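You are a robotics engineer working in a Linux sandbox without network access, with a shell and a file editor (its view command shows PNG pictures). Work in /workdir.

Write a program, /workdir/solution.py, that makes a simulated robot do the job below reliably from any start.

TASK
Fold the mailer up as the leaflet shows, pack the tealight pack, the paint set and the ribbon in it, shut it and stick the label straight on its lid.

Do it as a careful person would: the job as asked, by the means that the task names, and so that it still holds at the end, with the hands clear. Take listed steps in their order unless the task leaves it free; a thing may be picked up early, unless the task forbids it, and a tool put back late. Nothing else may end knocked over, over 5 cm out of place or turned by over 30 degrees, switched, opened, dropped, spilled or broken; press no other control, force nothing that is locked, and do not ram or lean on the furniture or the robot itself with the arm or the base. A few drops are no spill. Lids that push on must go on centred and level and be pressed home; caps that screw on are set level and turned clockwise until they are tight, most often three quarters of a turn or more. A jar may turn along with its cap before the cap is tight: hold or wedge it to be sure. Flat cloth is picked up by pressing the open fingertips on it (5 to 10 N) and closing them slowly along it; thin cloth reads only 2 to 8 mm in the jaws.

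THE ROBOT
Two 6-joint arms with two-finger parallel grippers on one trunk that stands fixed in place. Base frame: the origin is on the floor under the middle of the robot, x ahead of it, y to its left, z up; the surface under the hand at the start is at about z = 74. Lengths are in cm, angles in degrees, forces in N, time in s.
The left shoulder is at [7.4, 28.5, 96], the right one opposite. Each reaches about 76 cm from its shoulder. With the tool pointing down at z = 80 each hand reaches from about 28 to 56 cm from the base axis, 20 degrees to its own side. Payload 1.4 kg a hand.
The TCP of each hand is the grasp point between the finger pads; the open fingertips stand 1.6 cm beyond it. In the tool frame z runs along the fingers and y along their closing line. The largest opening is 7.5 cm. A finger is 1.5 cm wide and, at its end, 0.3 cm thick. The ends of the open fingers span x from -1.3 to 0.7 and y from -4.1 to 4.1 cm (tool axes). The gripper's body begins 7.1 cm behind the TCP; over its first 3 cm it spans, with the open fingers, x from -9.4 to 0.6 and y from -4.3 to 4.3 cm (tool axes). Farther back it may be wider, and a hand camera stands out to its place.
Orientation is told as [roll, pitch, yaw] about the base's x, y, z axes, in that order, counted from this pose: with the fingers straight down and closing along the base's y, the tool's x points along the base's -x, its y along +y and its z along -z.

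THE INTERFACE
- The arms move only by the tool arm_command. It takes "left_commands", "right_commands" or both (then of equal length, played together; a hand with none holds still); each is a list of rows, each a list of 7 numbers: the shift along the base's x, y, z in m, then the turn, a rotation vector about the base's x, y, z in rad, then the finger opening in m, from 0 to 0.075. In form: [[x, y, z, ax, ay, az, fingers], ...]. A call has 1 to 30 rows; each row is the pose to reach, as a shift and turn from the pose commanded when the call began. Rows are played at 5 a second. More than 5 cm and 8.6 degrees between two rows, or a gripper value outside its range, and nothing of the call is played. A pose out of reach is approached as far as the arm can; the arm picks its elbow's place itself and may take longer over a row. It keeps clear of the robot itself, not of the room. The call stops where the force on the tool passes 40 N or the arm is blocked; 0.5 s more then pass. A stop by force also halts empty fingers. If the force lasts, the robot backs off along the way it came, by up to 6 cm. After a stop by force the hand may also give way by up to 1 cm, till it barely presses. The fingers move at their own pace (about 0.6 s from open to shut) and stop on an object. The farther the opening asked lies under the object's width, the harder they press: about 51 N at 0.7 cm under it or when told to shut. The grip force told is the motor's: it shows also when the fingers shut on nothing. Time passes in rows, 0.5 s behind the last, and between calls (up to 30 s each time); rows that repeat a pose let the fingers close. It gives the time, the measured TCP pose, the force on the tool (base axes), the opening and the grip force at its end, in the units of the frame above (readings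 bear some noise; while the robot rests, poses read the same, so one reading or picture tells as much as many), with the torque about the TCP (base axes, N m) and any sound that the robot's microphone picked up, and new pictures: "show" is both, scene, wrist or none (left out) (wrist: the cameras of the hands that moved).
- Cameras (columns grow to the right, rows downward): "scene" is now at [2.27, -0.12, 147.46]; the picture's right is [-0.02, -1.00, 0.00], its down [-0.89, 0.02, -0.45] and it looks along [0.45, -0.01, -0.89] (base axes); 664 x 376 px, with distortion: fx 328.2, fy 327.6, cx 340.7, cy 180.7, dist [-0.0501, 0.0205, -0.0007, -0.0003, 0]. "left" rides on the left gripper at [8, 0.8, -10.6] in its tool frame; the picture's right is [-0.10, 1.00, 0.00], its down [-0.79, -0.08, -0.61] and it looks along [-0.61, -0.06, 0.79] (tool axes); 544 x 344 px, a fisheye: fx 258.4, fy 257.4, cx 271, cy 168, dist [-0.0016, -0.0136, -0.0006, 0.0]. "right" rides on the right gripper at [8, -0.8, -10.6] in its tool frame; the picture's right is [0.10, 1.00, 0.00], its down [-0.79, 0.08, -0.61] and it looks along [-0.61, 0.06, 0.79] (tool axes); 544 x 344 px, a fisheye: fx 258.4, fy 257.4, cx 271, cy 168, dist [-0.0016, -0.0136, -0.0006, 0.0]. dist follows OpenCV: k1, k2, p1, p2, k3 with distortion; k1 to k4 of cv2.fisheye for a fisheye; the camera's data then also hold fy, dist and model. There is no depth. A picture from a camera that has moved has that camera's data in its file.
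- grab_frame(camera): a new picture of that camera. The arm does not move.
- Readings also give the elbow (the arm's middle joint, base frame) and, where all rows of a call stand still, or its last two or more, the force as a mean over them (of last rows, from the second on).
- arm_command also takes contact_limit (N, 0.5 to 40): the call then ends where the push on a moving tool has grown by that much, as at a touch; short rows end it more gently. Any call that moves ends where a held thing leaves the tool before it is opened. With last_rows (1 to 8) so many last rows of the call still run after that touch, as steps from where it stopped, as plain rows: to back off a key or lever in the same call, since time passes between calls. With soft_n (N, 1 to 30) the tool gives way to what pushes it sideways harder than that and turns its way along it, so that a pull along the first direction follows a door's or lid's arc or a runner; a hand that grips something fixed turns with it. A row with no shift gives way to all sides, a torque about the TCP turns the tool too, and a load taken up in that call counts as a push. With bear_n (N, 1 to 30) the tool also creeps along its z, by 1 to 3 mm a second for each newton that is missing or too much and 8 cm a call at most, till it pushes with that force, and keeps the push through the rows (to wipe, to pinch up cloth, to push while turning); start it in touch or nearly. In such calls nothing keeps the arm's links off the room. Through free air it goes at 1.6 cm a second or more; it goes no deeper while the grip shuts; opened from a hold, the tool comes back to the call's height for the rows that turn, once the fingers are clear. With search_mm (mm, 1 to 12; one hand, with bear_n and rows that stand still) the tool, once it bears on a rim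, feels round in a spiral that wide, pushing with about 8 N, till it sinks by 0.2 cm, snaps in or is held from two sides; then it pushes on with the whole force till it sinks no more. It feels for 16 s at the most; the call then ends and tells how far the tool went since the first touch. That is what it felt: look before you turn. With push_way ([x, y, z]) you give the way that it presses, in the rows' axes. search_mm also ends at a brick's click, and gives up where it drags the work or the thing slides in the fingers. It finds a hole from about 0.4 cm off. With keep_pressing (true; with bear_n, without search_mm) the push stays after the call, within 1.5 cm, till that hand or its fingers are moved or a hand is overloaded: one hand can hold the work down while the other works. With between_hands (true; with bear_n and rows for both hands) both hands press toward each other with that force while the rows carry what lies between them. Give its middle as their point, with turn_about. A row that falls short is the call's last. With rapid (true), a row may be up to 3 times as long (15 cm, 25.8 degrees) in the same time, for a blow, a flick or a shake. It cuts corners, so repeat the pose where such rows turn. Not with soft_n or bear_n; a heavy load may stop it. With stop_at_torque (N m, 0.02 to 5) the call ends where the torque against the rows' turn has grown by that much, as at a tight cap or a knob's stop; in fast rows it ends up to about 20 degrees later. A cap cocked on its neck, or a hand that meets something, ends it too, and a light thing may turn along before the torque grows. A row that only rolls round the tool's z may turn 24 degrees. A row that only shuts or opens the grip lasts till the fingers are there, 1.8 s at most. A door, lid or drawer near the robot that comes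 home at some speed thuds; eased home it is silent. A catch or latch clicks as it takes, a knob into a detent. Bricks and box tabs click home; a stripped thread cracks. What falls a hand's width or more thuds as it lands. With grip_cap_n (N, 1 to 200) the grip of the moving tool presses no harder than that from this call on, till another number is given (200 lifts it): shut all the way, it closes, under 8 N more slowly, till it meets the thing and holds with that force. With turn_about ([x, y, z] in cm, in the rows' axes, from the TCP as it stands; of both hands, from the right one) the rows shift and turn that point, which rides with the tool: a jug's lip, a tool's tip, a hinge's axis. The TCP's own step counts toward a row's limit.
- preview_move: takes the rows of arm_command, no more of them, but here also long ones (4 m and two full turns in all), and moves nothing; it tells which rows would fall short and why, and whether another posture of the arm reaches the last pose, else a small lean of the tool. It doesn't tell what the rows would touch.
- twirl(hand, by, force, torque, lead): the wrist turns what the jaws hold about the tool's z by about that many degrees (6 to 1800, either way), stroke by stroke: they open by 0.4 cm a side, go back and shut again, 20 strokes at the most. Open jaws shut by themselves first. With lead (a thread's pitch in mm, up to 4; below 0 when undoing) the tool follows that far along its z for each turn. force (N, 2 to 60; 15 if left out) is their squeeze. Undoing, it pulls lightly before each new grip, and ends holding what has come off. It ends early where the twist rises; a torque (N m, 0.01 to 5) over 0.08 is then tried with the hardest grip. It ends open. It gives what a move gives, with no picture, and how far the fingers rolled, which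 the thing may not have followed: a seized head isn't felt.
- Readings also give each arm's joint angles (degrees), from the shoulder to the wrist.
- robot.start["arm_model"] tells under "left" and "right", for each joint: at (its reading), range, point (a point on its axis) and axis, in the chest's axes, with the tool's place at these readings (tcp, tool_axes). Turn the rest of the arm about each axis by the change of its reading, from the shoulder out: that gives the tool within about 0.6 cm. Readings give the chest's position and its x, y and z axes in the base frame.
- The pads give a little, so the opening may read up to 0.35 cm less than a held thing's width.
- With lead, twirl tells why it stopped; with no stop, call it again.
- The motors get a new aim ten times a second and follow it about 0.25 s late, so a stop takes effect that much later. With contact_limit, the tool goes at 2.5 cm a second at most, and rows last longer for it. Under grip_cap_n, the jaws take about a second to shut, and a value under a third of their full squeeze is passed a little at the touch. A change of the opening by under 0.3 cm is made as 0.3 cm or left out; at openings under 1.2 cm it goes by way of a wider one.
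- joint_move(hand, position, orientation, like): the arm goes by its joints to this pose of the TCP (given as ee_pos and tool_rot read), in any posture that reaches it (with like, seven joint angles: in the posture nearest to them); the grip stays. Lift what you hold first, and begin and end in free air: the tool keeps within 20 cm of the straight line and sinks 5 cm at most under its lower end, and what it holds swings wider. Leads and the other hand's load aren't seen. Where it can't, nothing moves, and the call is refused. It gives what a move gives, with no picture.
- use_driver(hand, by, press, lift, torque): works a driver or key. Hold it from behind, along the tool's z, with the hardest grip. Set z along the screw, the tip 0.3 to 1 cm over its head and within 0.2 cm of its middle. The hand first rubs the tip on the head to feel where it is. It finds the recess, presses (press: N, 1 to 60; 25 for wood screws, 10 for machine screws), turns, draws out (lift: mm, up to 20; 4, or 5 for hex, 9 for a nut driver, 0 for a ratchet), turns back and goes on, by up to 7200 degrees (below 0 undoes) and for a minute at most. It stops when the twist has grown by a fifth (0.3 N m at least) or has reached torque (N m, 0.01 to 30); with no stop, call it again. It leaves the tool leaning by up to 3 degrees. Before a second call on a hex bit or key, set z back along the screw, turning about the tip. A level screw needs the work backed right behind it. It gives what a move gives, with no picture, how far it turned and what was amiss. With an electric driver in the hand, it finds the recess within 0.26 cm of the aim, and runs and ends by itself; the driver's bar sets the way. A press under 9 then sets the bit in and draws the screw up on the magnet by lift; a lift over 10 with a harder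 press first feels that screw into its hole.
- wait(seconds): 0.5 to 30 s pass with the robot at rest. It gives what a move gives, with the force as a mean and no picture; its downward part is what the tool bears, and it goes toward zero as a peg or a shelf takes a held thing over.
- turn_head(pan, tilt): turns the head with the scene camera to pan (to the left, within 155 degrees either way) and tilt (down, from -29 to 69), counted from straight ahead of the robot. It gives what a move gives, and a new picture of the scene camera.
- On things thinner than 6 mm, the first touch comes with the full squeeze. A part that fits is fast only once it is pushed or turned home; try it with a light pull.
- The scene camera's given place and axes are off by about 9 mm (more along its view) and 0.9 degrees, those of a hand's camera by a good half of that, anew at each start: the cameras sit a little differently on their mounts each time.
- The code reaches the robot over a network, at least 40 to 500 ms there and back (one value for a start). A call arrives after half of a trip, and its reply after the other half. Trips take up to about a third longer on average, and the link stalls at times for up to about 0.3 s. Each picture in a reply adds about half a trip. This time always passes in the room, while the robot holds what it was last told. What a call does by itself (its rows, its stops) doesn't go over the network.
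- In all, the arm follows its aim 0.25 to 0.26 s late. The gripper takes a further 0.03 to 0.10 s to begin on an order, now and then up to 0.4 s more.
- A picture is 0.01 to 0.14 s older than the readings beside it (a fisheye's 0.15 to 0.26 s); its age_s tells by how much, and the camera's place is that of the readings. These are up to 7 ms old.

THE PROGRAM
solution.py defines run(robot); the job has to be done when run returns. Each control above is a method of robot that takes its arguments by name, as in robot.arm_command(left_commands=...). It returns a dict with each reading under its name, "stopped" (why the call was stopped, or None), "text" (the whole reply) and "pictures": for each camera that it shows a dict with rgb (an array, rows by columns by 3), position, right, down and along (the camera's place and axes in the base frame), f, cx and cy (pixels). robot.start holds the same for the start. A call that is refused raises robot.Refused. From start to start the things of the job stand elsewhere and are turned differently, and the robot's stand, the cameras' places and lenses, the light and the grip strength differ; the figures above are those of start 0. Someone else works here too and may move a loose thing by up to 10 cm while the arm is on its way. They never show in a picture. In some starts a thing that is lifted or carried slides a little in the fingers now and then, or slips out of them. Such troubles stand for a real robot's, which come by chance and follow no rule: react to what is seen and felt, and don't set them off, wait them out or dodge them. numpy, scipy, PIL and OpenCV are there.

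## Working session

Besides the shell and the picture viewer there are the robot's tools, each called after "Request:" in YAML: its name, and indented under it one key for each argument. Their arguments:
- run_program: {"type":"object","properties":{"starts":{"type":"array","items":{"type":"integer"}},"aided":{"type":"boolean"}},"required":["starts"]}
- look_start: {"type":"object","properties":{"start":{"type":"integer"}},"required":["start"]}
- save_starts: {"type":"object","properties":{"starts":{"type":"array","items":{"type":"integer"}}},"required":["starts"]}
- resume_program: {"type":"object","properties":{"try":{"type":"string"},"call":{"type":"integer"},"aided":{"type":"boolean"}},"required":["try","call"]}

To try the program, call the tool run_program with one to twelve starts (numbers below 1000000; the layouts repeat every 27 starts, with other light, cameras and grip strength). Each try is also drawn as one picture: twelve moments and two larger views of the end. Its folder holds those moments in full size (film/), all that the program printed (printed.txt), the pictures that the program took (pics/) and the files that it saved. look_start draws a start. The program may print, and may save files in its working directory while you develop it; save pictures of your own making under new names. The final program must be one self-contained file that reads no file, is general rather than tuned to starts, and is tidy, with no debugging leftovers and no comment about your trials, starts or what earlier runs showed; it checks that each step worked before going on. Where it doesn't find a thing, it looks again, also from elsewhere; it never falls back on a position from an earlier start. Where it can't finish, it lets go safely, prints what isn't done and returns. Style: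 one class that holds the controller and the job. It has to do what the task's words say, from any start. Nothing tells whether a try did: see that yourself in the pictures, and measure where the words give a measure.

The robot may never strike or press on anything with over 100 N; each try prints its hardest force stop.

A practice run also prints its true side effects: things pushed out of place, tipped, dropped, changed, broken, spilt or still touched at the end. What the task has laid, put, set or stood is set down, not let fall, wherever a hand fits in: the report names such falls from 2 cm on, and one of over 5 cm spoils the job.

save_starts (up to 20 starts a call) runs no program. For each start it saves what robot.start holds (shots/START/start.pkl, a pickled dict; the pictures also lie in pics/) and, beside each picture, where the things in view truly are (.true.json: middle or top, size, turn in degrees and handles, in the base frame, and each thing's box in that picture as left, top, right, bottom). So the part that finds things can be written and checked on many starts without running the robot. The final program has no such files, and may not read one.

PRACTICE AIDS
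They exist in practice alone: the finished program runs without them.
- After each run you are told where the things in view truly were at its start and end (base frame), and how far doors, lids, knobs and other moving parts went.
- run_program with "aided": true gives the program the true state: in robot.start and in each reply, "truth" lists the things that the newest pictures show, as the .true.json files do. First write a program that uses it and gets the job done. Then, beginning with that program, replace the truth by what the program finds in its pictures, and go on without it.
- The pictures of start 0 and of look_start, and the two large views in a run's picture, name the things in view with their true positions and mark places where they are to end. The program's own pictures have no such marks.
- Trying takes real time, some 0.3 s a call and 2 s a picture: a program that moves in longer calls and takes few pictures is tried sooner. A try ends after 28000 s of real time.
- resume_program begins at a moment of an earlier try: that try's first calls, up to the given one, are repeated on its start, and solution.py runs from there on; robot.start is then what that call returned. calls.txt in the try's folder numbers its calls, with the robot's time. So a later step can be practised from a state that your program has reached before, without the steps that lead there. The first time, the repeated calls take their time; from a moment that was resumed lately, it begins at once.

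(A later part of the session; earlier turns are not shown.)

View /workdir/view/a.png

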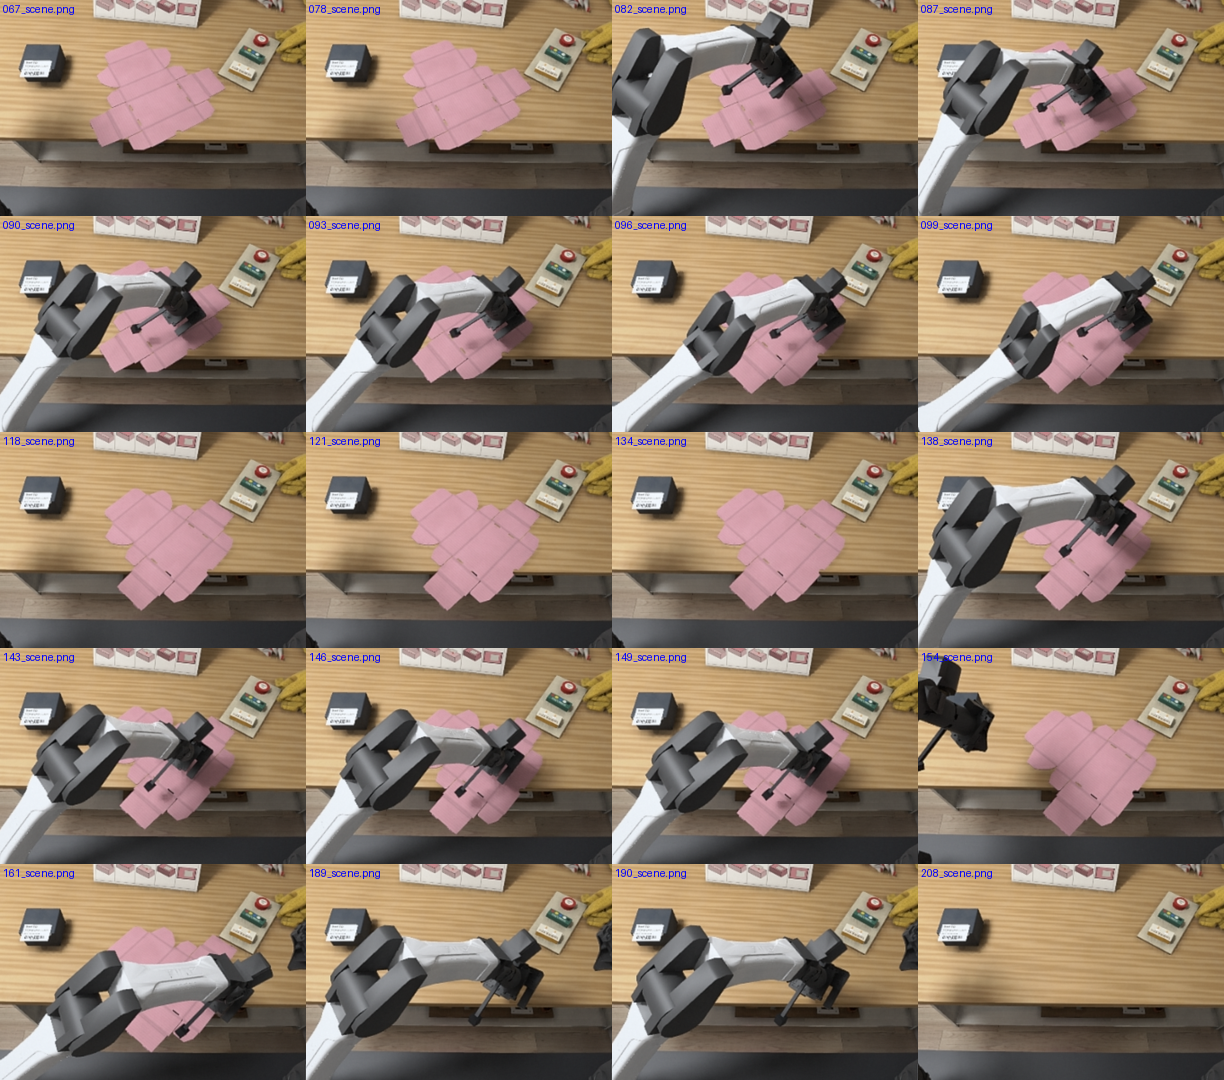

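```bash
cd /workdir; cat src/3_sight.py
```

```text
    # ---------------------------------------------------------------- cameras

    @staticmethod
    def project(camera, points):
        x, y, z = np.moveaxis((np.asarray(points, float) - camera.position) @ camera.axes, -1, 0)
        k = camera.dist
        if camera.fisheye:
            radius = np.hypot(x, y) + 1e-12
            angle = np.minimum(np.arctan2(radius, z), 1.6)
            t = angle * angle
            scale = angle * (1 + t * (k[0] + t * (k[1] + t * (k[2] + t * k[3])))) / radius
            a, b = x * scale, y * scale
        else:
            a, b = x / np.maximum(z, 1e-3), y / np.maximum(z, 1e-3)
            t = np.minimum(a * a + b * b, 2.5)
            scale = 1 + t * (k[0] + t * (k[1] + t * k[4]))
            a, b = (a * scale + 2 * k[2] * a * b + k[3] * (t + 2 * a * a),
                    b * scale + k[2] * (t + 2 * b * b) + 2 * k[3] * a * b)
        return np.stack([a, b], -1) * camera.focal + camera.centre

    @staticmethod
    def shifted(camera, error):
        return SimpleNamespace(**{**vars(camera), "position": camera.position + error[:3],
                                  "axes": turn(error[3:]) @ camera.axes})

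    def hand_camera(self, arm, camera, error):
        tip, rot = self.true_pose(arm, camera.q, error)
        return tip + rot @ (camera.mount[0] + error[12:15]), rot @ turn(error[15:18]) @ camera.mount[1]

    def look(self, name="scene"):
        """A new picture of that camera with the place where the camera truly is."""
        shot = self.robot.grab_frame(camera=name)["pictures"][name]
        axes = Rotation.from_matrix(np.array([shot["right"], shot["down"], shot["along"]]).T).as_matrix()
        camera = SimpleNamespace(
            rgb=shot["rgb"], position=np.array(shot["position"]), axes=axes, dist=shot["dist"],
            fisheye=shot["model"] == "fisheye", focal=np.array([shot["f"], shot["fy"]]),
            centre=np.array([shot["cx"], shot["cy"]]))
        if name == "scene":
            return self.shifted(camera, self.scene_error)
        arm = self.arms[name]
        camera.q = self.read_joints(name)
        tcp, rot = self.fk(arm, camera.q)[:2]
        camera.mount = rot.T @ (camera.position - tcp) - TIP, rot.T @ axes
        camera.position, camera.axes = self.hand_camera(arm, camera, arm.error)
        return camera

    @staticmethod
    def sample(image, pixels):
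        return map_coordinates(np.asarray(image, np.float32), [pixels[..., 1], pixels[..., 0]], order=1)

    @staticmethod
    def channels(camera):
        return np.moveaxis(cv2.GaussianBlur(camera.rgb.astype(np.float32), (0, 0), 0.7) + 4, -1, 0)

    def card_colours(self, camera):
        """Masks of the pink card and the wood, and a picture that is bright on the card."""
        red, green, blue = self.channels(camera)
        tint, lit = np.log(red * blue / green ** 2), red + green + blue > 150
        return (np.float32(lit & (tint > 0.18) & (tint < 0.9)), np.float32(lit & (tint < 0.05) & (red > 1.2 * blue)),
                red + blue - 2 * green)

    def free_mask(self, camera):
        """The pixels that show the bare table or the card."""
        red, green, blue = self.channels(camera)
        warmth = np.log(red / blue)
        return ((warmth > np.percentile(warmth[self.card_colours(camera)[1] > 0], 70) - 0.26)
                | (red * blue > 1.08 * green ** 2) & (red > 1.15 * green))

    # ---------------------------------------------------------------- seeing the mailer

    def rims(self, angles, eye):
        """Points round each panel, on the face that is seen from eye, in the mailer's frame."""
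        rims = []
        for name, rim in RIMS.items():
            points = self.folded(name, np.vstack([[*rim[0], 1], np.c_[rim, np.zeros(len(rim))]]), angles)
            normal = points[0] - points[1]
            rims.append(points[1:] + normal * np.sign((eye - points[1]) @ normal) * CARD / 2)
        return np.vstack(rims)

    @staticmethod
    def per_panel(points):
        return np.split(points, np.cumsum([len(rim) for rim in RIMS.values()])[:-1])

    def silhouette(self, pixels, shape):
        mask = np.zeros(shape[:2], np.float32)
        for polygon in self.per_panel(np.round(np.clip(pixels, -2000, 2000) * 8).astype(np.int32)):
            cv2.fillPoly(mask, [polygon], 1, shift=3)
        return mask

    def outline(self, pixels, shape):
        """Which of the rims' pixels lie on the mailer's outline, and the way out of it at each."""
        mask = self.silhouette(pixels, shape)
        across = np.vstack([np.roll(rim, -1, 0) - np.roll(rim, 1, 0) for rim in self.per_panel(pixels)])
        across = across[:, ::-1] * [1, -1] / (np.linalg.norm(across, axis=1)[:, None] + 1e-9)
        outward = self.sample(mask, pixels - 3 * across) - self.sample(mask, pixels + 3 * across)
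        index = np.nonzero((abs(outward) > 0.9) & (pixels > 5).all(1) & (pixels < np.array(shape[1::-1]) - 5).all(1))[0]
        return index, across[index] * np.sign(outward[index])[:, None]

    def fit_outline(self, camera, draw, guesses, spread):
        """Fits the numbers x for which draw(x), the rims' pixels, follow the card's edges in the picture."""
        pink, wood, bright = self.card_colours(camera)
        index, across = self.outline(draw(np.zeros(len(spread))), pink.shape)
        score = pink - wood

        def overlap(x):
            pixels = draw(x)[index]
            return sum(gap / abs(gap) * self.sample(score, pixels - gap * across).sum() for gap in (-7, -3, 3, 7))

        x = max(guesses, key=overlap)
        for span in (12, 8, 5, 3, 3):
            pixels = draw(x)
            index, across = self.outline(pixels, pink.shape)
            lines = pixels[index, None] + np.arange(-span - 3, span + 3.01, 0.25)[:, None] * across[:, None]
            profile = self.sample(bright, lines)
            drop = (profile[:, :-6] - profile[:, 6:])[:, 9:-9]
            edge, each = drop.argmax(1) + 12, np.arange(len(lines))
            good = ((self.sample(pink, lines[each, edge - 10]) > 0.9) & (drop.max(1) > 8)
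                    & (self.sample(wood, lines[each, edge + 12]) > 0.5))
            if good.sum() < 20:
                return None
            seen = lines[each, edge][good]

            def misses(more):
                return np.r_[((draw(x + more)[index[good]] - seen) * across[good]).sum(1), (x + more) / spread]

            fit = least_squares(misses, np.zeros(len(x)), loss="soft_l1", f_scale=0.5, ftol=1e-3)
            x = fit.x = x + fit.x
        fit.matched = (abs(fit.fun[:good.sum()]) < 1.2).sum()
        fit.wrong = ((self.sample(wood, pixels[index] - 4 * across) > 0.9)
                     | (self.sample(pink, pixels[index] + 4 * across) > 0.9)).sum()
        return fit

    def fit_mailer(self, camera, loose, reach):
        """Fits the mailer's place, within reach of where it was, and the angles of the loose creases."""
        eye = self.local(camera.position)
        rims = self.rims(self.angles, eye)

        def angles(x):
            return {**self.angles, **{name: self.angles.get(name, 0) + more for name, more in zip(loose, x[3:])}}

        def draw(x):
            return self.project(camera, self.at(self.rims(angles(x), eye) if x[3:].any() else rims, self.box + x[:3]))

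        shifts = np.arange(-reach, reach + 0.1, 1.0)
        fit = self.fit_outline(camera, draw, [np.r_[x, y, yaw, np.zeros(len(loose))] for x in shifts for y in shifts
                                              for yaw in np.arange(-reach, reach + 0.1, 2) * 3],
                               np.r_[5, 5, 15, [6] * len(loose)])
        if fit:
            fit.box, fit.angles = self.box + fit.x[:3], angles(fit.x)
        return fit

    def locate(self, *loose):
        """Looks where the mailer is now and how far the loose creases are bent; gives how far it had moved."""
        for reach in (2, 12):
            fit = self.fit_mailer(self.look(), loose, reach)
            if fit and fit.matched > max(20, 2 * fit.wrong):
                self.box, self.angles = fit.box, fit.angles
                return np.linalg.norm(fit.x[:3] / [1, 1, 4])
        raise RuntimeError("the mailer doesn't look as it should")

    def relocate(self, creases):
        """Finds the mailer again when it isn't known how far these creases are bent."""
        camera = self.look()
        if self.angles.get("front", 0) > 60 and self.angles.get("right_inner", 0) < 85:
            self.angles["front"] = 60
        for name in [*creases, *creases[:-1]]:
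            known, fits = self.angles, []
            for angle in (known.get(name, 0), -10, 15, 40, 65, 90):
                self.angles = {**known, name: angle}
                fits.append(self.fit_mailer(camera, [name], 4))
            best = max(filter(None, fits), key=lambda fit: fit.matched - 2 * fit.wrong, default=None)
            self.box, self.angles = (best.box, best.angles) if best else (self.box, known)

    def cut_edges(self, camera):
        """A picture that is bright on the pale, upturned edges of the card."""
        red, green, _ = self.channels(camera)
        thin = cv2.morphologyEx(np.log(green / red), cv2.MORPH_TOPHAT, np.ones((5, 5)))
        on_card = cv2.morphologyEx(self.card_colours(camera)[0], cv2.MORPH_CLOSE, np.ones((5, 5)))
        return cv2.GaussianBlur(thin * on_card, (0, 0), 0.8)

    def is_bent(self, name):
        """Tells whether an ear or a wing stands at a right angle: by its outline or, over the card, by its cut edge."""
        camera, index = self.look(), list(RIMS).index(name)
        (pink, wood, _), edges = self.card_colours(camera), self.cut_edges(camera)

        def evidence(angle):
            points = self.rims({**self.angles, name: angle}, self.local(camera.position))
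            pixels = self.project(camera, self.at(points, self.box))
            if "front" not in name:
                return (self.silhouette(pixels, pink.shape) * (pink - wood)).sum() / 1000
            upper = (abs(RIMS[name][:, 1]) > 10.4) & (self.per_panel(points)[index][:, 2] > 4)
            return self.sample(edges, self.per_panel(pixels)[index][upper]).mean()

        return max(map(evidence, range(-40, 66, 7))) < max(map(evidence, range(79, 111, 7))) + 0.008

    def lid_angle(self):
        """How far the lid is down, as the left hand's camera sees it from the side; 90 when it is shut."""
        self.stand_by("left")
        self.locate()
        camera = self.look("left")
        red, green, blue = self.channels(camera)
        card = np.where((red * blue > 1.12 * green ** 2) & (red > 1.15 * green), 1, -1.0 * (red + green + blue > 150))

        def evidence(lid):
            rims = self.rims({**self.angles, "lid": lid, "tuck": 79 if lid < 65 else 105}, self.local(camera.position))
            return (self.silhouette(self.project(camera, self.at(rims, self.box)), card.shape) * card).sum()

        self.angles["lid"] = max(range(-15, 91, 5), key=lambda lid: evidence(lid) + 120 * (lid == 90))
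        return self.angles["lid"]

    def plan_view(self, camera, image, height, size=0.5):
        """The image as seen from above on a level at this height over the table, and each cell's x and y."""
        x, y = np.meshgrid(np.arange(-10, 110, size), np.arange(-75, 75, size), indexing="ij")
        return self.sample(image, self.project(camera, np.stack([x, y, np.full_like(x, TABLE + height)], -1))), x, y

    def table_edge(self, camera):
        """How far ahead the table's lit top begins."""
        plan, x, y = self.plan_view(camera, self.channels(camera)[0], 0)
        rise = np.gradient(np.median(plan[:, abs(y[0]) < 25], axis=1))
        return x[np.argmax(rise * (x[:, 0] > 12) * (x[:, 0] < self.box[0])), 0]

    def find_blank(self, camera):
        plan, x, y = self.plan_view(camera, self.card_colours(camera)[0], CARD)
        best = 0.75, None
        for yaw in range(-180, 180, 3):
            shape = self.silhouette((FLAT @ turn([0, 0, yaw])[:2, :2].T * 2 + 64)[:, ::-1], (129, 129))
            _, score, _, (column, row) = cv2.minMaxLoc(cv2.matchTemplate(plan, shape, cv2.TM_CCOEFF_NORMED))
            if score > best[0]:
                best = score, np.array([x[row + 64, 0], y[0, column + 64], yaw])
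        return best[1]

    # ---------------------------------------------------------------- seeing the other things

    def thing_mask(self, camera, name, white=0.85):
        """The pixels in that thing's colour; of the tealight pack, only the orange parts stand out."""
        red, green, blue = self.channels(camera)
        if name == "tealight pack":
            return np.uint8((blue < 0.55 * green) & (red > 1.15 * green) & (red < 1.9 * green))
        light = np.median(green[self.card_colours(camera)[1] > 0])
        mask = np.uint8({"paint set": (green > 1.1 * red) & (green > 1.04 * blue) & (green > 25),
                         "ribbon": (red > 1.75 * green) & (red > 50),
                         "label": (blue > 0.8 * red) & (green > 0.87 * red) & (green > white * light)}[name])
        mask = cv2.morphologyEx(mask, cv2.MORPH_CLOSE, np.ones((3, 3)))
        for contour in cv2.findContours(mask, cv2.RETR_EXTERNAL, cv2.CHAIN_APPROX_NONE)[0]:
            cv2.fillPoly(mask, [cv2.convexHull(contour) if name == "ribbon" else contour], 1)
        return mask

    @staticmethod
    def corners(name, margin=0.0):
        """That thing's lower and upper ring of corners about its middle."""
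        ring = np.array([[1, 1], [-1, 1], [-1, -1], [1, -1]])
        if name == "ribbon":
            ring = np.array([[cos(angle), sin(angle)] for angle in range(0, 360, 15)])
        return np.array([np.c_[ring, np.full(len(ring), z)] for z in (-1, 1)]) * (np.array(SIZES[name]) / 2 + margin)

    def fit_thing(self, camera, name, mask, centre, rot, ways, guesses=()):
        """Shifts and turns a thing by amounts of the given ways till it covers the mask; a full match scores 1."""
        axes = facing((centre - camera.position) / np.linalg.norm(centre - camera.position), rot @ [0.6, 0.7, 0.1])
        depth, cells = (centre - camera.position) @ axes[:, 2], np.moveaxis(np.mgrid[-100:100, -100:100], 0, -1) / 10
        seen = self.sample(mask, self.project(camera, centre + cells[..., ::-1] @ axes[:, :2].T))
        rings = np.array([self.corners(name), self.corners(name, 0.7)])

        def pose(amounts):
            return centre + amounts @ ways[:, :3], turn(amounts @ ways[:, 3:]) @ rot

        def mismatch(amounts):
            middle, spin = pose(amounts)
            points = (rings @ spin.T + middle - camera.position) @ axes
            thing, around = np.int32((points[..., :2] / points[..., 2:] * depth * 10 + 100) * 16)
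            drawn = np.zeros(seen.shape, np.float32)
            cv2.fillConvexPoly(drawn, cv2.convexHull(np.vstack(around)), -1, shift=4)
            cv2.fillConvexPoly(drawn, cv2.convexHull(np.vstack(thing)), 1, shift=4)
            if name == "tealight pack":
                cv2.fillConvexPoly(drawn, thing[1], -1, shift=4)
            return 1e-3 * amounts @ amounts - (drawn * seen).sum() / max((drawn > 0).sum(), 1)

        amounts = min([np.zeros(len(ways)), *guesses], key=mismatch)
        for size in (1, 0.4):
            simplex = amounts + np.vstack([np.zeros(len(ways)), np.eye(len(ways)) * size])
            fit = minimize(mismatch, amounts, method="Nelder-Mead", options=dict(initial_simplex=simplex, xatol=0.03))
            amounts = fit.x
        return SimpleNamespace(centre=pose(amounts)[0], rot=pose(amounts)[1], score=-fit.fun)

    def fit_tealight_top(self, camera, height):
        """Patches of the tealight pack's size that are paler or darker than all round them; a full match scores 1."""
        red, _, blue = self.channels(camera)
        size, fits = np.array(SIZES["tealight pack"]), []
        plan, x, y = self.plan_view(camera, np.log(blue ** 3 / red ** 2), height + size[2] / 2, 0.2)
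        plan = cv2.GaussianBlur(cv2.morphologyEx(plan, cv2.MORPH_CLOSE, np.ones((3, 3))), (0, 0), 1)
        for level in np.arange(2.4, 5.6, 0.025):
            for contour in cv2.findContours(np.uint8(plan > level), cv2.RETR_LIST, cv2.CHAIN_APPROX_SIMPLE)[0]:
                if 500 < cv2.contourArea(contour) < 1100:
                    (column, row), sides, angle = cv2.minAreaRect(contour)
                    scale = (np.sort(sides)[::-1] + 1) / 5 / size[:2]
                    hull, area = (cv2.contourArea(part) / np.prod(sides) for part in (cv2.convexHull(contour), contour))
                    fits.append(SimpleNamespace(
                        centre=np.array([x[0, 0] + row / 5, y[0, 0] + column / 5, TABLE + height]),
                        rot=turn([0, 0, 90 * (sides[0] > sides[1]) - angle]),
                        score=np.minimum(scale, 1 / scale).prod() * hull * area ** 0.5))
        return fits

    def plausible(self, camera, name, fit):
        """The tealight pack has a pale, printed top or an orange bottom; a label off the lid has a dark feeder."""
        red, green, blue = self.channels(camera)
        grid = np.mgrid[-3:3.1:0.25, -1.5:1.6:0.25, 1:2].reshape(3, -1).T * [1, 1, SIZES[name][2] / 2]
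        top, behind = (self.project(camera, points + fit.centre) for points in (grid @ fit.rot.T, grid / 2 + [6, 0, 0]))
        dark, light = np.percentile(self.sample(green, top), [3, 70])
        if name == "tealight pack":
            return (np.median(self.sample(blue / red, top)) > 0.74 and dark < 0.88 * light
                    or self.sample(self.thing_mask(camera, name) * (red > 1.33 * green), top).mean() > 0.95)
        return (name != "label" or self.in_tray(fit.centre)
                or self.sample((green < 0.65 * light) & (blue > 0.85 * red) & (green > 12), behind).mean() > 0.6)

    def find_thing(self, camera, name, level, near=None):
        """The best match for a thing that lies flat about this high, or None; near a given spot, a poorer one does."""
        def possible(centre):
            return (18 < centre[0] < 82 and -68 < centre[1] < (68 if name == "label" else 25)
                    and self.in_tray(centre) == (level == LID_TOP))

        def good(fit):
            expected = near is not None and np.linalg.norm(fit.centre[:2] - near[:2]) < 3
            return fit.score > LEAST_MATCH[name][int(expected)]

        mask, height = self.thing_mask(camera, name), level + SIZES[name][2] / 2
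        plan, x, y = self.plan_view(camera, mask, height)
        _, _, blobs, middles = cv2.connectedComponentsWithStats(np.uint8(plan > 0.3))
        ways = np.diag([1.5, 1.5, 0, 0, 0, 40])[[0, 1, 5]]
        steps, yaws = np.arange(-3, 3.1, 0.5), [0] if name == "ribbon" else np.arange(-90, 90, 18) / 40
        guesses = [np.array([a, b, yaw]) for a in steps for b in steps for yaw in yaws]
        fits = self.fit_tealight_top(camera, height) if name == "tealight pack" else []
        for area, (column, row) in zip(blobs[1:, 4] / 4, middles[1:]):
            centre = np.array([x[0, 0] + row / 2, y[0, 0] + column / 2, TABLE + height])
            if 2 < area < 90 and possible(centre):
                fits.append(self.fit_thing(camera, name, mask, centre, np.eye(3), ways, guesses))
        found = next((fit for fit in sorted(fits, key=lambda fit: -fit.score)
                      if good(fit) and possible(fit.centre) and self.plausible(camera, name, fit)), None)
        if not found:
            return None
        around = self.project(camera, self.corners(name, 1)[0] @ found.rot.T + found.centre + UP)
        if level == BOARD and self.sample(self.free_mask(camera), around).mean() > 0.7:
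            return self.find_thing(camera, name, 0, near)
        found.yaw = (atan(found.rot[1, 0], found.rot[0, 0]) + 90) % 180 - 90
        return found

    def radial(self, hand, point, **more):
        """The waypoint at this point with the tool leaning toward that hand's shoulder as little as reach allows."""
        away = point - self.arms[hand].points[0]
        goals = [waypoint(point, rpy(0, -back, atan(away[1], away[0])), **more) for back in range(5, 61, 5)]
        return next((goal for goal in goals if self.margin(hand, goal) > 1), None)

    def seek(self, hand, name, level, neighbours=()):
        """Gets a hand's camera right over a thing: where the scene camera sees it or its neighbours, else all round."""
        self.park(hand)
        scene = self.look()
        spots = [found.centre[:2] for found in (self.find_thing(scene, each, level) for each in (name, *neighbours))
                 if found]
        spots += list(np.array([(45, 26), (62, 28), (60, 48), (42, 50), (34, 36), (52, 38)]) * [1, SIDE[hand]])
        for spot in spots:
            for _ in range(3):
                away = spot - self.arms[hand].points[0, :2]
                goal = self.radial(hand, np.r_[spot - 6 * away / np.linalg.norm(away), TABLE + level + 10], grip=7.5,
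                                   free=True)
                if not goal:
                    break
                self.move(step=3.5, rest=2, **{hand: goal})
                found = self.find_thing(self.look(hand), name, level, spot)
                if not found:
                    break
                if np.linalg.norm(found.centre[:2] - spot) < 3:
                    return found
                spot = found.centre[:2]
        raise RuntimeError(f"the {name} was not found")

    def in_tray(self, point):
        return (abs(self.local(point)[:2]) < [6.5, 10]).all()

    def choose_place(self, needs, best, swivel=0, shoulder=6):
        """The place for the mailer nearest to the best one for the arms where the points in needs are clear.

        It keeps back from the table's edge. From y = shoulder on to the left, it has to stand farther out and turned
        to the right by swivel for each cm.
        """
        best = np.r_[max(best[0], self.nearest), best[1:]]
        self.park(*HANDS)
        self.locate()
        camera = self.look()
        rims = self.project(camera, self.at(self.rims(self.angles, 100 * UP), self.box))
        free, x, y = self.plan_view(camera, self.free_mask(camera) + self.silhouette(rims, camera.rgb.shape), 0)
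        free = cv2.morphologyEx(np.uint8(free > 0.5), cv2.MORPH_CLOSE, np.ones((3, 3)))
        room = (cv2.distanceTransform(free, cv2.DIST_L2, 5) - cv2.distanceTransform(1 - free, cv2.DIST_L2, 5)) / 2

        def pose(ahead, left):
            return np.array([ahead, left, best[2]]) + max(left - shoulder, 0) * np.array([0.35, 0, -swivel])

        def cost(spot):
            points = self.at(np.c_[needs, np.zeros(len(needs))], pose(*spot))
            clear = self.sample(room, (points[:, 1::-1] - [y[0, 0], x[0, 0]]) * 2).min()
            return 8 * max(0, 1.5 - clear) + np.linalg.norm((spot - best[:2]) * [2, 1])

        return pose(*min(np.mgrid[38:43.1:0.5, -12:16.1:0.5].reshape(2, -1).T, key=cost))

    # ---------------------------------------------------------------- calibration

    def camera_from_blank(self, camera):
        """Where the camera is if the flat blank lies at self.box, with the weight of that estimate, or None."""
        rims, shifts = self.at(self.rims({}, 100 * UP), self.box), np.arange(-4.2, 4.3, 0.6)
        fit = self.fit_outline(camera, lambda error: self.project(self.shifted(camera, error), rims),
                               [np.array([x, y, 0, 0, 0, yaw]) for x in shifts for y in shifts for yaw in (-4, 0, 4)],
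                               np.full(6, 20))
        if not fit or fit.matched < max(55, 3 * fit.wrong):
            return None
        spread = 2.0 * np.linalg.inv(fit.jac.T @ fit.jac) + np.diag([0.06] * 3 + [0.15] * 3) ** 2
        return self.shifted(camera, fit.x), np.linalg.cholesky(np.linalg.inv(spread)).T

    def find_fingertips(self, cameras):
        """Pixels of the open fingers' tips, which stand dark in every picture of a hand's camera."""
        image = cv2.GaussianBlur(np.median([c.rgb.max(2) for c in cameras], 0).astype(np.float32), (0, 0), 0.6)
        mounted = SimpleNamespace(**{**vars(cameras[0]), "position": cameras[0].mount[0] + TIP,
                                     "axes": cameras[0].mount[1]})
        found = []
        for left, top in self.project(mounted, TIP_CORNERS).astype(int) - 45:
            window = image[top:top + 120, left:left + 90]
            labels = cv2.connectedComponents((window < np.percentile(window[-20:], 5) + 45).astype(np.uint8))[1]
            rows, columns = np.nonzero(labels == np.bincount(labels[-1])[1:].argmax() + 1)
            point = np.array([columns[rows <= rows.min() + 1].mean(), rows.min()])
            line = point + np.arange(-4, 4.01, 0.1)[:, None] * [0, 1]
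            profile = self.sample(window, line)
            point = line[np.argmax(profile < (profile[:10].mean() + profile[-10:].mean()) / 2)]
            line = point + [0, 1.5] + np.arange(-5, 5.01, 0.25)[:, None] * [1, 0]
            profile = self.sample(window, line)
            weight = np.clip(min(profile[0], profile[-1]) - profile - 10, 1e-6, None)
            found.append([left + weight @ line[:, 0] / weight.sum(), top + point[1]])
        return mounted, np.array(found)

    def survey_poses(self, hand, count=8):
        """Well-reached poses, as unlike as may be, from which that hand's camera sees the blank."""
        arm, side, random = self.arms[hand], SIDE[hand], np.random.default_rng(0)
        poses, joints = [], []
        for sample in random.uniform([-30, -35, 0, -9, -10, 6], [30, 10, 100, 10, 14, 15], (3000, 6)):
            roll, pitch, yaw, u, v, height = sample
            tip, rot = self.at([u, side * v, height], self.box), rpy(roll, pitch, -side * yaw)
            sight, eye, wrist = rot @ [-0.35, 0, 0.94], tip + rot @ CAMERA, tip + rot @ [-4.4, 0, -18]
            target = self.local(eye + sight * (TABLE - eye[2]) / sight[2])
            q, margin = self.ik(arm, tip, rot)
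            if (len(poses) < 60 and np.linalg.norm(target - [3, 0, 0]) < 14 and min(eye[0], wrist[0]) > 23
                    and eye[2] > TABLE + 14 and margin > 2):
                poses.append(waypoint(tip, rot, 7.5, free=True))
                joints.append(q / [10, 15, 20, 20, 20, 30])
        chosen, joints = [0], np.array(joints)
        while len(chosen) < count:
            chosen.append(np.linalg.norm(joints[:, None] - joints[chosen], axis=2).min(1).argmax())
        return [poses[index] for index in sorted(chosen, key=lambda index: joints[index, 0])]

    def calibrate(self, scene, views):
        """Fits both arms, the cameras' mounts and the blank's place to pictures of the blank."""
        fixes = {hand: list(filter(None, map(self.camera_from_blank, views[hand]))) for hand in HANDS}
        scene_fix = self.camera_from_blank(scene)
        if scene_fix is None or min(map(len, fixes.values())) < 4:
            return False
        tips = {hand: self.find_fingertips(views[hand]) for hand in HANDS}
        spread = np.r_[0.6, 0.8, 0.8, 2, 2, 2.5, [0.5] * 3, [0.7] * 3, [0.35] * 3, [0.4] * 3, [0.1] * 3]

        def moved(camera, change):
            spin, centre = turn([0, 0, change[2]]), np.r_[self.box[:2], 0]
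            return spin @ (camera.position - centre) + centre + [*change[:2], 0], spin @ camera.axes, spin

        def gap(position, axes, camera, change):
            seen, seen_axes, spin = moved(camera, change)
            return np.r_[spin.T @ (position - seen), spin.T @ np.degrees(cv2.Rodrigues(axes @ seen_axes.T)[0].ravel())]

        def misses(x):
            out = [gap(scene.position, scene.axes, scene_fix[0], x[42:]) / ([0.8] * 3 + [0.9] * 3)]
            for hand, error in zip(HANDS, (x[:21], x[21:42])):
                out += [weight @ gap(*self.hand_camera(self.arms[hand], seen, error), seen, x[42:])
                        for seen, weight in fixes[hand]]
                mounted, pixels = tips[hand]
                out += [(self.project(self.shifted(mounted, error[12:18]), TIP_CORNERS) - pixels).ravel() / 0.5,
                        error / spread]
            return np.concatenate(out)

        fit = least_squares(misses, np.zeros(45), loss="soft_l1", f_scale=2.0, ftol=1e-4)
        if (abs(fit.x[:42]) > 6 * np.tile(spread, 2)).any():
            return False
        self.arms["left"].error, self.arms["right"].error = fit.x[:21], fit.x[21:42]
        position, axes, _ = moved(scene_fix[0], fit.x[42:])
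        self.scene_error = np.r_[position - scene.position, turn_of(axes @ scene.axes.T)]
        self.box = self.box + fit.x[42:]
        return True

    def survey(self):
        """Finds the blank and calibrates the robot on it; begins again if the blank moves meanwhile."""
        self.park(*HANDS)
        for pan, tilt in ((0, 60), (0, 60), (0, 55), (15, 60), (-15, 60)):
            self.reply = self.robot.turn_head(pan=pan, tilt=tilt)
            scene, views = self.look(), {hand: [] for hand in HANDS}
            self.box = self.find_blank(scene)
            if self.box is None:
                continue
            for hand in HANDS:
                for goal in self.survey_poses(hand):
                    self.move(step=3.5, rest=2, **{hand: goal})
                    views[hand].append(self.look(hand))
                self.park(hand)
            first, last = self.fit_mailer(scene, (), 2), self.fit_mailer(self.look(), (), 2)
            if first and last and abs(first.box - last.box).max() < 0.4 and self.calibrate(scene, views):
                self.nearest = min(self.table_edge(self.look()) + 10, 42)
                return
        raise RuntimeError("the flat mailer was not found")
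```

```bash
cd /workdir; cat t41.py; echo ------; cat t38.py; echo -----; cat off.py | head -60; ls shots | tr '\n' ' '
```

```text
import pickle,sys,glob,os
import numpy as np, cv2
from job import *
OLD=np.array([(u, 28 if u > 3 else 34.5) for u in range(-3, 21, 3)] + [(u, -11) for u in (-3, 0, 3, 6)])
for d in sorted(glob.glob('runs/12[026]_start*')+glob.glob('runs/13[17]_start*')):
    if not os.path.exists(d+'/ck_lfe.pkl'): continue
    a,b=[pickle.load(open(d+f'/ck_{k}.pkl','rb')) for k in('change','lfe')]
    fs=[f for f in glob.glob(d+'/snap_*choose_place_scene.pkl') if a['n']<int(f.split('snap_')[1][:3])<=b['n']]
    if not fs: continue
    sn=pickle.load(open(sorted(fs)[-1],'rb'))
    j=Job.__new__(Job); j.__dict__.update(a['job']); j.nearest=getattr(j,'nearest',38)
    cam=sn['camera']; j.box,j.angles=sn['box'],sn['angles']
    j.park=lambda *a:None; j.locate=lambda *a:None; j.look=lambda *a:cam
    r=[j.choose_place(R,[39,np.clip(j.box[1],-6,2),0]).round(1).tolist() for R in(OLD,ROOM_LEFT)]
    print(d[5:].replace('_start',':'), *(r if r[0]!=r[1] else [r[0][:2]]), end=' DIFF\n' if r[0]!=r[1] else '; ')
------
import pickle,sys,glob,json
import numpy as np, cv2
from job import *
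st=pickle.load(open('runs/137_start191/ck_change.pkl','rb'))
sn=pickle.load(open(sorted(glob.glob('runs/137_start191/snap_*choose_place_scene.pkl'))[-1],'rb'))
j=Job.__new__(Job); j.__dict__.update(st['job'])
out=[]
for tag in ('137','136'):
    cam=sn['camera']
    if tag=='136':
        cam=SimpleNamespace(**vars(cam)); cam.rgb=cv2.imread('runs/136_start191/pics/266_scene.png')[...,::-1].copy()
    j.box,j.angles=sn['box'],sn['angles']
    f=j.fit_mailer(cam,(),4); print(tag,j.box,f.box if f else None,j.nearest); j.box=f.box
    j.park=lambda *a:None; j.locate=lambda *a:None; j.look=lambda *a:cam
    print(j.choose_place(ROOM_LEFT,[39,np.clip(j.box[1],-6,2),0]))
    rims=j.project(cam,j.at(j.rims(j.angles,100*UP),j.box))
    m=j.free_mask(cam)+j.silhouette(rims,cam.rgb.shape)
    im=cam.rgb.copy(); im[m<0.5]=im[m<0.5]//2+[0,0,120]
    out.append(cv2.resize(np.hstack([cam.rgb[20:250,130:560],im[20:250,130:560]]),None,fx=1.5,fy=1.5))
cv2.imwrite('view/a.png',np.vstack(out)[...,::-1])
for b in (-0.6,0,0.5): print(b, j.choose_place(ROOM_LEFT,[39,b,0]))
FULL=np.array([(u, v) for u in range(-3, 21, 3) for v in (-11 * (u < 7), 14, 21, 28, 28 if u > 3 else 34.5)])
for b in (-0.6,0,0.5,2): print('full',b, j.choose_place(FULL,[39,b,0]))
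-----
import pickle,sys,types
src=open('/workdir/core.py').read()+open('/workdir/dev.py').read()
exec(src)
class FakeRobot:
    Refused=Exception
    def __init__(s,start): s.start=start
def offline(state="st/cal5.pkl",start=5):
    return Pack(FakeRobot(pickle.load(open(f'/workdir/shots/{start}/start.pkl','rb'))),state)
0 1 10 11 12 13 14 15 16 17 18 19 2 20 21 22 23 24 25 26 3 4 5 6 7 8 9 
```

```bash
cd /workdir; cat src/7_label.py src/8_job.py; cat hook.py
```

```text
    # ---------------------------------------------------------------- the label

    def peel_label(self):
        """Pinches the corner that stands out of the feeder and peels the label off; gives its slip, or None."""
        found, corner = self.seek("left", "label", FEEDER), np.array([-2.4, 3.1, 0])

        def go(path, **more):
            self.move(frame=lambda hand: np.r_[found.centre[:2], found.yaw], **more,
                      left=[{**goal, "tip": goal["tip"] + (found.centre[2] - TABLE) * UP} for goal in path])

        def peel(angle, force):
            return waypoint([-1.1 - 1.3 * cos(angle), corner[1], 1.3 * sin(angle)], label_grip(angle), step=0.7,
                            push=[-1, 0, force * sin(angle)])

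        near = waypoint(corner + [-6, 2, 5], label_grip(30), 2.4)
        for _ in range(3):
            go([{**near, "free": True}], step=3.5, rest=2)
            last, found = found, self.find_thing(self.look("left"), "label", FEEDER, found.centre)
            if not found:
                return None
            if np.linalg.norm(found.centre - last.centre) < 1.5:
                break
        frame = [*found.centre[:2], found.yaw]
        pinches = [waypoint(corner, label_grip(dip), 2.4) for dip in range(12, 31, 3)]
        pinch = next((goal for goal in pinches
                      if self.margin("left", self.placed(beside(goal, [-3, 0, FEEDER]), frame)) > 0.5), pinches[-1])
        go([beside(pinch, [-3, 0, 0])], rest=2)
        self.settle("left")
        for back in (0, 0.4, 0.8):
            go([beside(pinch, [-back, 0, 0], step=0.7)], rest=2)
            self.settle("left")
            self.move(left=dict(grip=0), rest=4, grip_cap_n=200)
            if self.width("left") < 0.2:
                break
            self.move(left=dict(grip=2.4), rest=3)
        else:
            go([beside(pinch, [-3, 0, 0]), near])
            return None
        go([peel(30, 1), peel(45, 2)])
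        for force in (3, 5, 7, 9):
            go([peel(65, force)], rest=3)
            if self.where("left")[2] > found.centre[2] + 2.1:
                break
        go([waypoint(corner + [1, 0, 8], label_grip(65), step=0.7), waypoint(corner + [-3, -6, 12], label_grip(65))])
        return self.label_slip()

    def dabs(self, spots):
        """Waypoints of the right fingertips that press on these spots of the lid, one by one."""
        path = []
        for u, v in spots:
            down = waypoint([u, v, LID_TOP], lean("right", 0, 22, 10), push=-6 * UP)
            path += [beside(down, 0.9 * UP), down, down, beside(down, 0.9 * UP)]
        return path

    def lay_label(self):
        """Lays the label down from its far edge on, and holds it there with the right hand to let go of its corner."""
        def lay(angle, height=0, **more):
            return waypoint([3.3 - 5.4 * cos(angle), 3.1, LID_TOP + 5.4 * sin(angle) + height], label_grip(dip), **more)

        slip = self.slip = self.peel_label() if self.slip is None else self.label_slip()
        if slip is None:
            raise RuntimeError("the label isn't in the fingers")
        self.locate()
        for dip in (30, 34, 38, 42):
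            if self.margin("left", self.placed(lay(11), self.box - [0, 0, slip[2]])) > 0.3:
                break
        self.approach("left", beside(lay(30, 7), [-2, 6, 0], free=True))
        self.work(left=lay(30, 2, step=1.5), right=self.beside_lid(), rest=3)
        self.settle("left")
        self.arms["left"].held_box = np.r_[self.at([-slip[0], -slip[1], 0], self.box)[:2], self.box[2] - slip[2]]
        self.slip = None
        self.work("left", [lay(30, 1.5, step=1), *(lay(angle, step=0.5) for angle in (30, 20, 11))], rest=2)
        path = self.dabs([(2.2, -3.2), (2.2, -1.1), (2.2, 1.1), (2.2, 3.2), (0, -3.2), (0, -1.1), (1.2, 0.8)])
        self.work("right", beside(path[0], UP))
        self.settle("right")
        self.work("right", path[:-1] + [dict(push=-10 * UP)], rest=2)
        loose = beside(lay(11), [0.3, 0, 0.5], grip=1.6)
        self.work("left", loose, rest=3)
        self.work("left", [*(beside(loose, [-far, 0.4 * far, 0.15 * far], step=0.7, rot=label_grip(dip + more))
                             for far, more in ((1.5, 0), (3, 4), (4.3, 10))),
                           beside(loose, [-4, 4, 8], rot=label_grip(55))])
        self.arms["left"].held_box = None
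        self.work("right", path[-1])
        self.park("left")

    @staticmethod
    def beside_lid():
        return waypoint([0, -11, LID_TOP + 7], lean("right", 0, 22, 10), free=True)

    def label_on_lid(self):
        self.park(*HANDS)
        self.locate()
        return self.find_thing(self.look(), "label", LID_TOP)

    def stick_label(self):
        """Lays the label on the lid, unless it is there, and presses all of it on."""
        if self.slip is not None or not self.label_on_lid():
            self.lay_label()
        self.approach("right", self.beside_lid())
        self.work("right", [*self.dabs([(u, v) for u in (2.2, 0, -2.2) for v in (-3.4, -1.1, 1.1, 3.4)]),
                            self.beside_lid()])
        found = self.label_on_lid()
        if not found or (abs(self.local(found.centre)[:2]) > [2.2, 4]).any() or abs(found.yaw - self.box[2]) > 10:
            raise RuntimeError("the label isn't straight on the lid")

    def label_slip(self):
        """Lets the label hang before the scene camera; gives how it has slid and turned in the fingers, or None.

        The turn is read from the free side edge, which a twist of the label doesn't affect, less what it sags.
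        """
        self.move(left=waypoint([42, 10, TABLE + 22], label_grip(100), free=True), rest=3)
        self.settle("left")
        camera, rot = self.look(), turn([0, 98, 0])
        centre = self.where("left") + rot @ [2.1, -3.1, 0]
        ways = np.array([[*0.6 * rot[:, 0], 0, 0, 0], [*0.6 * rot[:, 1], 0, 0, 0], [0, 0, 0, *6 * rot[:, 2]]])
        fit = self.fit_thing(camera, "label", self.thing_mask(camera, "label", 0.6), centre, rot, ways,
                             np.mgrid[-4:5, -4:5, -6:7].reshape(3, -1).T)
        if fit.score < 0.45:
            return None
        over_edge = np.moveaxis(np.mgrid[-2.4:2.5:0.3, -6:-3:0.05, 0:1], 0, -1)[:, :, 0]
        pixels = self.project(camera, fit.centre + over_edge @ fit.rot.T)
        colours = [self.sample(channel, pixels) for channel in self.channels(camera)]
        step = np.linalg.norm(np.gradient(colours, axis=2), axis=0) ** 4 + 1e-9
        slope = np.polyfit(over_edge[:, 0, 0], step @ over_edge[0, :, 1] / step.sum(1), 1)[0]
        return np.r_[((fit.centre - centre) @ rot)[:2], turn_of(rot.T @ fit.rot)[2] + atan(slope, 1) - 1.5]

    # ---------------------------------------------------------------- the job

    def steps(self):
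        """What is to be done, the method that does it, and the creases that it leaves in doubt if it fails."""
        def flap(name, fold):
            return f"fold the {name.replace('_', ' ')} in", partial(self.fold_flap, name, fold), [name, "lid"]

        def side(hand):
            return (f"roll the {hand} side wall over", partial(self.fold_side, hand),
                    [f"{hand}_outer", f"{hand}_inner"])

        return [("find the flat mailer", self.survey, []),
                ("raise the front wall", self.fold_front, ["front"]),
                flap("right_front_ear", self.fold_front_ear),
                ("raise the back wall", self.fold_back, ["back", "lid"]),
                flap("right_back_ear", self.fold_back_ear),
                ("set the back wall upright", self.straighten_back, ["lid"]),
                side("right"),
                ("change hands", self.change_hands, ["lid"]),
                flap("left_front_ear", self.fold_front_ear),
                flap("left_back_ear", self.fold_back_ear),
                side("left"),
                ("pack the three things", self.pack, ["lid"]),
                flap("left_wing", self.fold_wing),
                ("bend the tuck flap", self.fold_tuck, ["lid", "tuck"]),
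                flap("right_wing", self.fold_wing),
                ("shut the lid", self.shut_lid, []),
                ("stick the label on", self.stick_label, [])]

    def let_go(self):
        """Stops pushing, sets down what is carried, opens both hands and takes them clear of the work.

        A hand that holds the mailer opens last, once it has brought it back to where it was meant to be.
        """
        holds = {hand: self.aim(hand) for hand, arm in self.arms.items() if arm.held_box is not None}
        with suppress(RuntimeError, self.robot.Refused):
            self.move(**{hand: dict(push=(0, 0, 0), rows=5) for hand in HANDS})
        self.halt()
        with suppress(RuntimeError, self.robot.Refused):
            self.put_back()
        for hand, arm in sorted(self.arms.items(), key=lambda item: item[0] in holds):
            if hand == "left" and self.slip is not None:
                continue
            if hand in holds:
                with suppress(RuntimeError, self.robot.Refused):
                    self.move(step=1.2, rest=2, **{hand: dict(tip=holds[hand]["tip"], rot=holds[hand]["rot"])})
            with suppress(RuntimeError, self.robot.Refused):
                self.move(**{hand: dict(grip=min(self.width(hand) + 2.4, 7.5), rows=2)}, rest=2, grip_cap_n=200)
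                arm.held_box, here = None, self.aim(hand)
                ways = [backed(here, 9), beside(backed(here, 5), 5 * UP), beside(here, 7 * UP)]
                if here["tip"][2] < TABLE + 21:
                    self.move(step=1.5, **{hand: max(ways, key=lambda goal: min(self.margin(hand, goal), 1))})
        for hand, arm in self.arms.items():
            with suppress(RuntimeError, self.robot.Refused):
                self.park(hand)
            with suppress(self.robot.Refused):
                self.send_to(hand, np.array([30, 42 * SIDE[hand], 97.5]), DOWN)
                arm.q = self.read_joints(hand)

    def attempt(self, what, step, creases):
        """Does a step, beginning it anew if something goes wrong; tells whether it got done."""
        for _ in range(3):
            try:
                step()
                return True
            except (RuntimeError, self.robot.Refused) as trouble:
                print(f"Trying to {what}: {trouble}.")
                self.let_go()
                self.relocate(creases)
        return False

    def run(self):
        steps = self.steps()
        while steps and self.attempt(*steps[0]):
            steps.pop(0)
        if steps:
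            print("Not done: " + "; ".join(what for what, _, _ in steps) + ".")
        else:
            print("The mailer is folded, packed, shut and labelled.")


def run(robot):
    Job(robot).run()


# ======================================================== development hook
import pickle, sys, time, traceback
np.set_printoptions(suppress=True, linewidth=170, precision=2)
SHORT = {'front wall':'F','back wall':'B','lid':'L','tuck flap':'T','left front ear':'lfe','right front ear':'rfe','left back ear':'lbe','right back ear':'rbe','left outer wall':'lo','right outer wall':'ro','left wall top':'lt','right wall top':'rt','left inner wall':'li','right inner wall':'ri','left lid wing':'lw','right lid wing':'rw'}
PIV = {'F': (-5.62, 0), 'B': (5.62, 0), 'lo': (0, 9.82), 'ro': (0, -9.82)}
def log(*a):
    with open('log.txt', 'a') as f: print(*a, file=f)
def truebox(truth):
    T = {t['name']: t for t in truth}; m = T.get('mailer')
    if not m: return None
    A = {SHORT[n[7:]]: t for n, t in T.items() if n[7:] in SHORT}
    y = [atan(A[k]['axis'][1], A[k]['axis'][0]) + o for k, o in (('F', -90), ('B', 90), ('L', 90), ('lo', 0), ('ro', 180)) if k in A]
    return np.array([*m['centre'][:2], np.mean([(a + 180) % 360 - 180 for a in y]) if y else (m['yaw'] + 270) % 360 - 180])
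class Counted:
    def __init__(s, robot, n=0): s._r = robot; s.n = n; s.notes = []; s.start = robot.start; s.Refused = robot.Refused; s.truth = robot.start.get('truth') or []
    def __getattr__(s, name):
        f = getattr(s._r, name)
        def call(**k):
            o = f(**k); s.n += 1
            if name == 'preview_move' and 'short' in o['text']: s.notes[:] = [n for n in s.notes if n[:2] != 'PV'] + ['PV%d:' % (1 + sum(int(n[2]) for n in s.notes if n[:2] == 'PV') % 9) + re.sub(r'hand would fall short|the arm would meet|; .*', '', o['text'])[:60]]
            if o.get('truth'): s.truth = o['truth']
            s.notes += re.findall('heard:.*', o.get('text', '')) + ([o['stopped'][:90]] if o.get('stopped') else []) + re.findall('.*short.*', o.get('text', '') if name != 'preview_move' else '')
            return o
        return call
class Dev(Job):
    gauge = np.zeros(3); last = {}; known = {}
    def caller(s):
        f = sys._getframe(1)
        while f.f_code.co_name in ('move', 'work', 'play', 'drive', 'settle', 'tell', 'approach', 'look', 'carry', 'locate', 'stand_by', 'park', 'take_aside', '<genexpr>', '<lambda>'): f = f.f_back
        return f'{f.f_code.co_name}:{f.f_lineno}'
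    def tell(s, hands=(), tag=''):
        T = {t['name']: t for t in s.robot.truth}; A = {SHORT[n[7:]]: round(t['now']) for n, t in T.items() if n[7:] in SHORT}
        ch = {k: v for k, v in A.items() if abs(v - s.last.get(k, 0)) > 1.5}; s.last = {**s.last, **ch}; s.known = {**s.known, **A}
        b = truebox(s.robot.truth); box = ''
        if b is not None and s.box is not None:
            d = b - s.gauge - s.box; box = 'd[%.1f,%.1f,%.0f]' % tuple(d) + (' tilt%d' % T['mailer']['tilt'] if T['mailer']['tilt'] > 1 else '')
        H = ' '.join(f"{h[0].upper()}{(s.local(s.where(h)) if s.box is not None else s.where(h)).round(1).tolist()}F{np.array(s.reply[h + '_wrist_force']).round().astype(int).tolist()}g{s.width(h):.1f}/{s.reply[h + '_grip_force']:.0f}".replace(' ', '') for h in hands)
        log(f"[{s.robot.n}] {s.caller()} {tag}", ' '.join(f'{k}={v}' for k, v in ch.items()), '|', box, H, *s.robot.notes); s.robot.notes.clear()
    def play(s, rows, **k):
        try: super().play(rows, **k)
        finally:
            if s.caller()[:6] != 'settle' and sys._getframe(1).f_code.co_name != 'settle': s.tell(list(rows))
        for c in WATCH.get(s.caller().split(':')[0], ()): s.look(c)
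    def move(s, **k):
        P = {h: (k[h] if isinstance(k[h], list) else [k[h]]) for h in HANDS if h in k}
        if s.caller().split(':')[0] not in WATCH: return super().move(**k)
        n = max(map(len, P.values()))
        for i in range(n): super().move(**{**k, **{h: p[i] if i < len(p) else {} for h, p in P.items()}, **({} if i == n - 1 else {'rest': 0})})
    def look(s, name='scene'):
        c = super().look(name)
        pickle.dump(dict(camera=c, box=s.box, angles=s.angles, truth=s.robot.truth, gauge=s.gauge, known=s.known), open(f'snap_{s.robot.n:03d}_{s.caller().split(":")[0]}_{name}.pkl', 'wb'))
        return c
    def fit_mailer(s, camera, loose, reach):
        f = super().fit_mailer(camera, loose, reach); b = truebox(s.robot.truth)
        if reach == 4: return f
        if f and (loose or abs(f.x[:3] / [1, 1, 4]).max() > .3 or f.wrong > 15 or b is None or abs((f.box - b + s.gauge) / [1, 1, 4]).max() > .3): log('    fit', reach, 'moved', f.x[:3], 'err', f.box - (b - s.gauge) if b is not None else '', {k: round(f.angles[k]) for k in loose}, f.matched, f.wrong)
        if not f: log('    fit none')
        return f
    def calibrate(s, *a):
        ok = super().calibrate(*a); b = truebox(s.robot.truth)
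        if ok and b is not None: s.gauge = b - s.box
        log('calibrated', ok, s.box, 'gauge', s.gauge); return ok
    def filling(s):
        a = super().filling(); log('    filling', a, [(t['name'], s.local(t['centre'] - np.r_[s.gauge[:2], 0]).round(1).tolist(), t['yaw'], t['tilt']) for t in s.robot.truth if t['name'] in PLACES]); return a
    def is_bent(s, name):
        r = super().is_bent(name); log('    is_bent', name, r); return r
    def lid_angle(s):
        r = super().lid_angle(); log('    lid_angle', r); return r
    def choose_place(s, *a, **k):
        g = super().choose_place(*a, **k); log('    place', g); return g
    def relocate(s, c):
        super().relocate(c); log('    relocated', s.box, {k: round(s.angles.get(k, 0)) for k in c})
    def save(s, name):
        pickle.dump(dict(n=s.robot.n, seen={h: s.read_joints(h) for h in HANDS}, job={k: v for k, v in s.__dict__.items() if k not in ('robot', 'reply')}), open('ck_' + name + '.pkl', 'wb'))
        log(f"== {name} call {s.robot.n} t={s.reply['time_s']:.0f} cpu={time.process_time():.0f}", s.box, ' '.join(f'{k}={v}' for k, v in s.known.items() if abs(v) > 2))
NAMES = 'find front rfe back rbe straight rside change lfe lbe lside tea lw tuck rw shut label'.split()
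def run(robot):
    j = Dev(Counted(robot))
    def logged(step):
        def go():
            try: step()
            except Exception:
                log('TROUBLE', [f'{f.name}:{f.lineno}' for f in traceback.extract_tb(sys.exc_info()[2])[1:]], repr(sys.exc_info()[1]))
                try: j.look()
                except Exception: pass
                if not RETRY: raise KeyboardInterrupt
                raise
        return go
    try:
        if RESUME:
            import glob
            sts = [(p, pickle.load(open(p, 'rb'))) for r in (RESUME if isinstance(RESUME, list) else [RESUME]) for p in glob.glob('/workdir/runs/%s*/ck_%s.pkl' % r)]
            p, st = min(sts, key=lambda e: sum(abs(e[1]['job']['arms'][h].q - j.read_joints(h)).sum() for h in HANDS) if 'seen' not in e[1] else sum(abs(e[1]['seen'][h] - j.read_joints(h)).sum() for h in HANDS))
            first = p.split('ck_')[1][:-4]; first = {'pai': 'tea', 'rib': 'tea'}.get(first, first); log('resumed', p); st['job']['filled'] = None if isinstance(st['job'].get('filled'), dict) else st['job'].get('filled'); j.__dict__.update(st['job']); j.robot.n = st['n']; fix(j)
        for name, (what, step, creases) in list(zip(NAMES, j.steps()))[NAMES.index(first) if RESUME else 0:]:
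            j.save(name)
            if name == UNTIL: break
            if not j.attempt(what, logged(step), creases): log('FAILED', name); return
        else: j.save('end')
        extra(j)
    except (Exception, KeyboardInterrupt):
        log('FAILED', [f'{f.name}:{f.lineno}' for f in traceback.extract_tb(sys.exc_info()[2])], repr(sys.exc_info()[1]))
RETRY = True
RESUME = None; UNTIL = None; WATCH = {}
def extra(j): pass
def fix(j): pass
def _slip(s):
    r = Job.label_slip(s); log('    slip', r, [(s.local(np.array(t['centre']) - np.r_[s.gauge[:2], 0]) - s.local(s.where('left')), t['yaw'], t['tilt']) for t in s.robot.truth if t['name'] == 'label']); return r
Dev.label_slip = _slip
```

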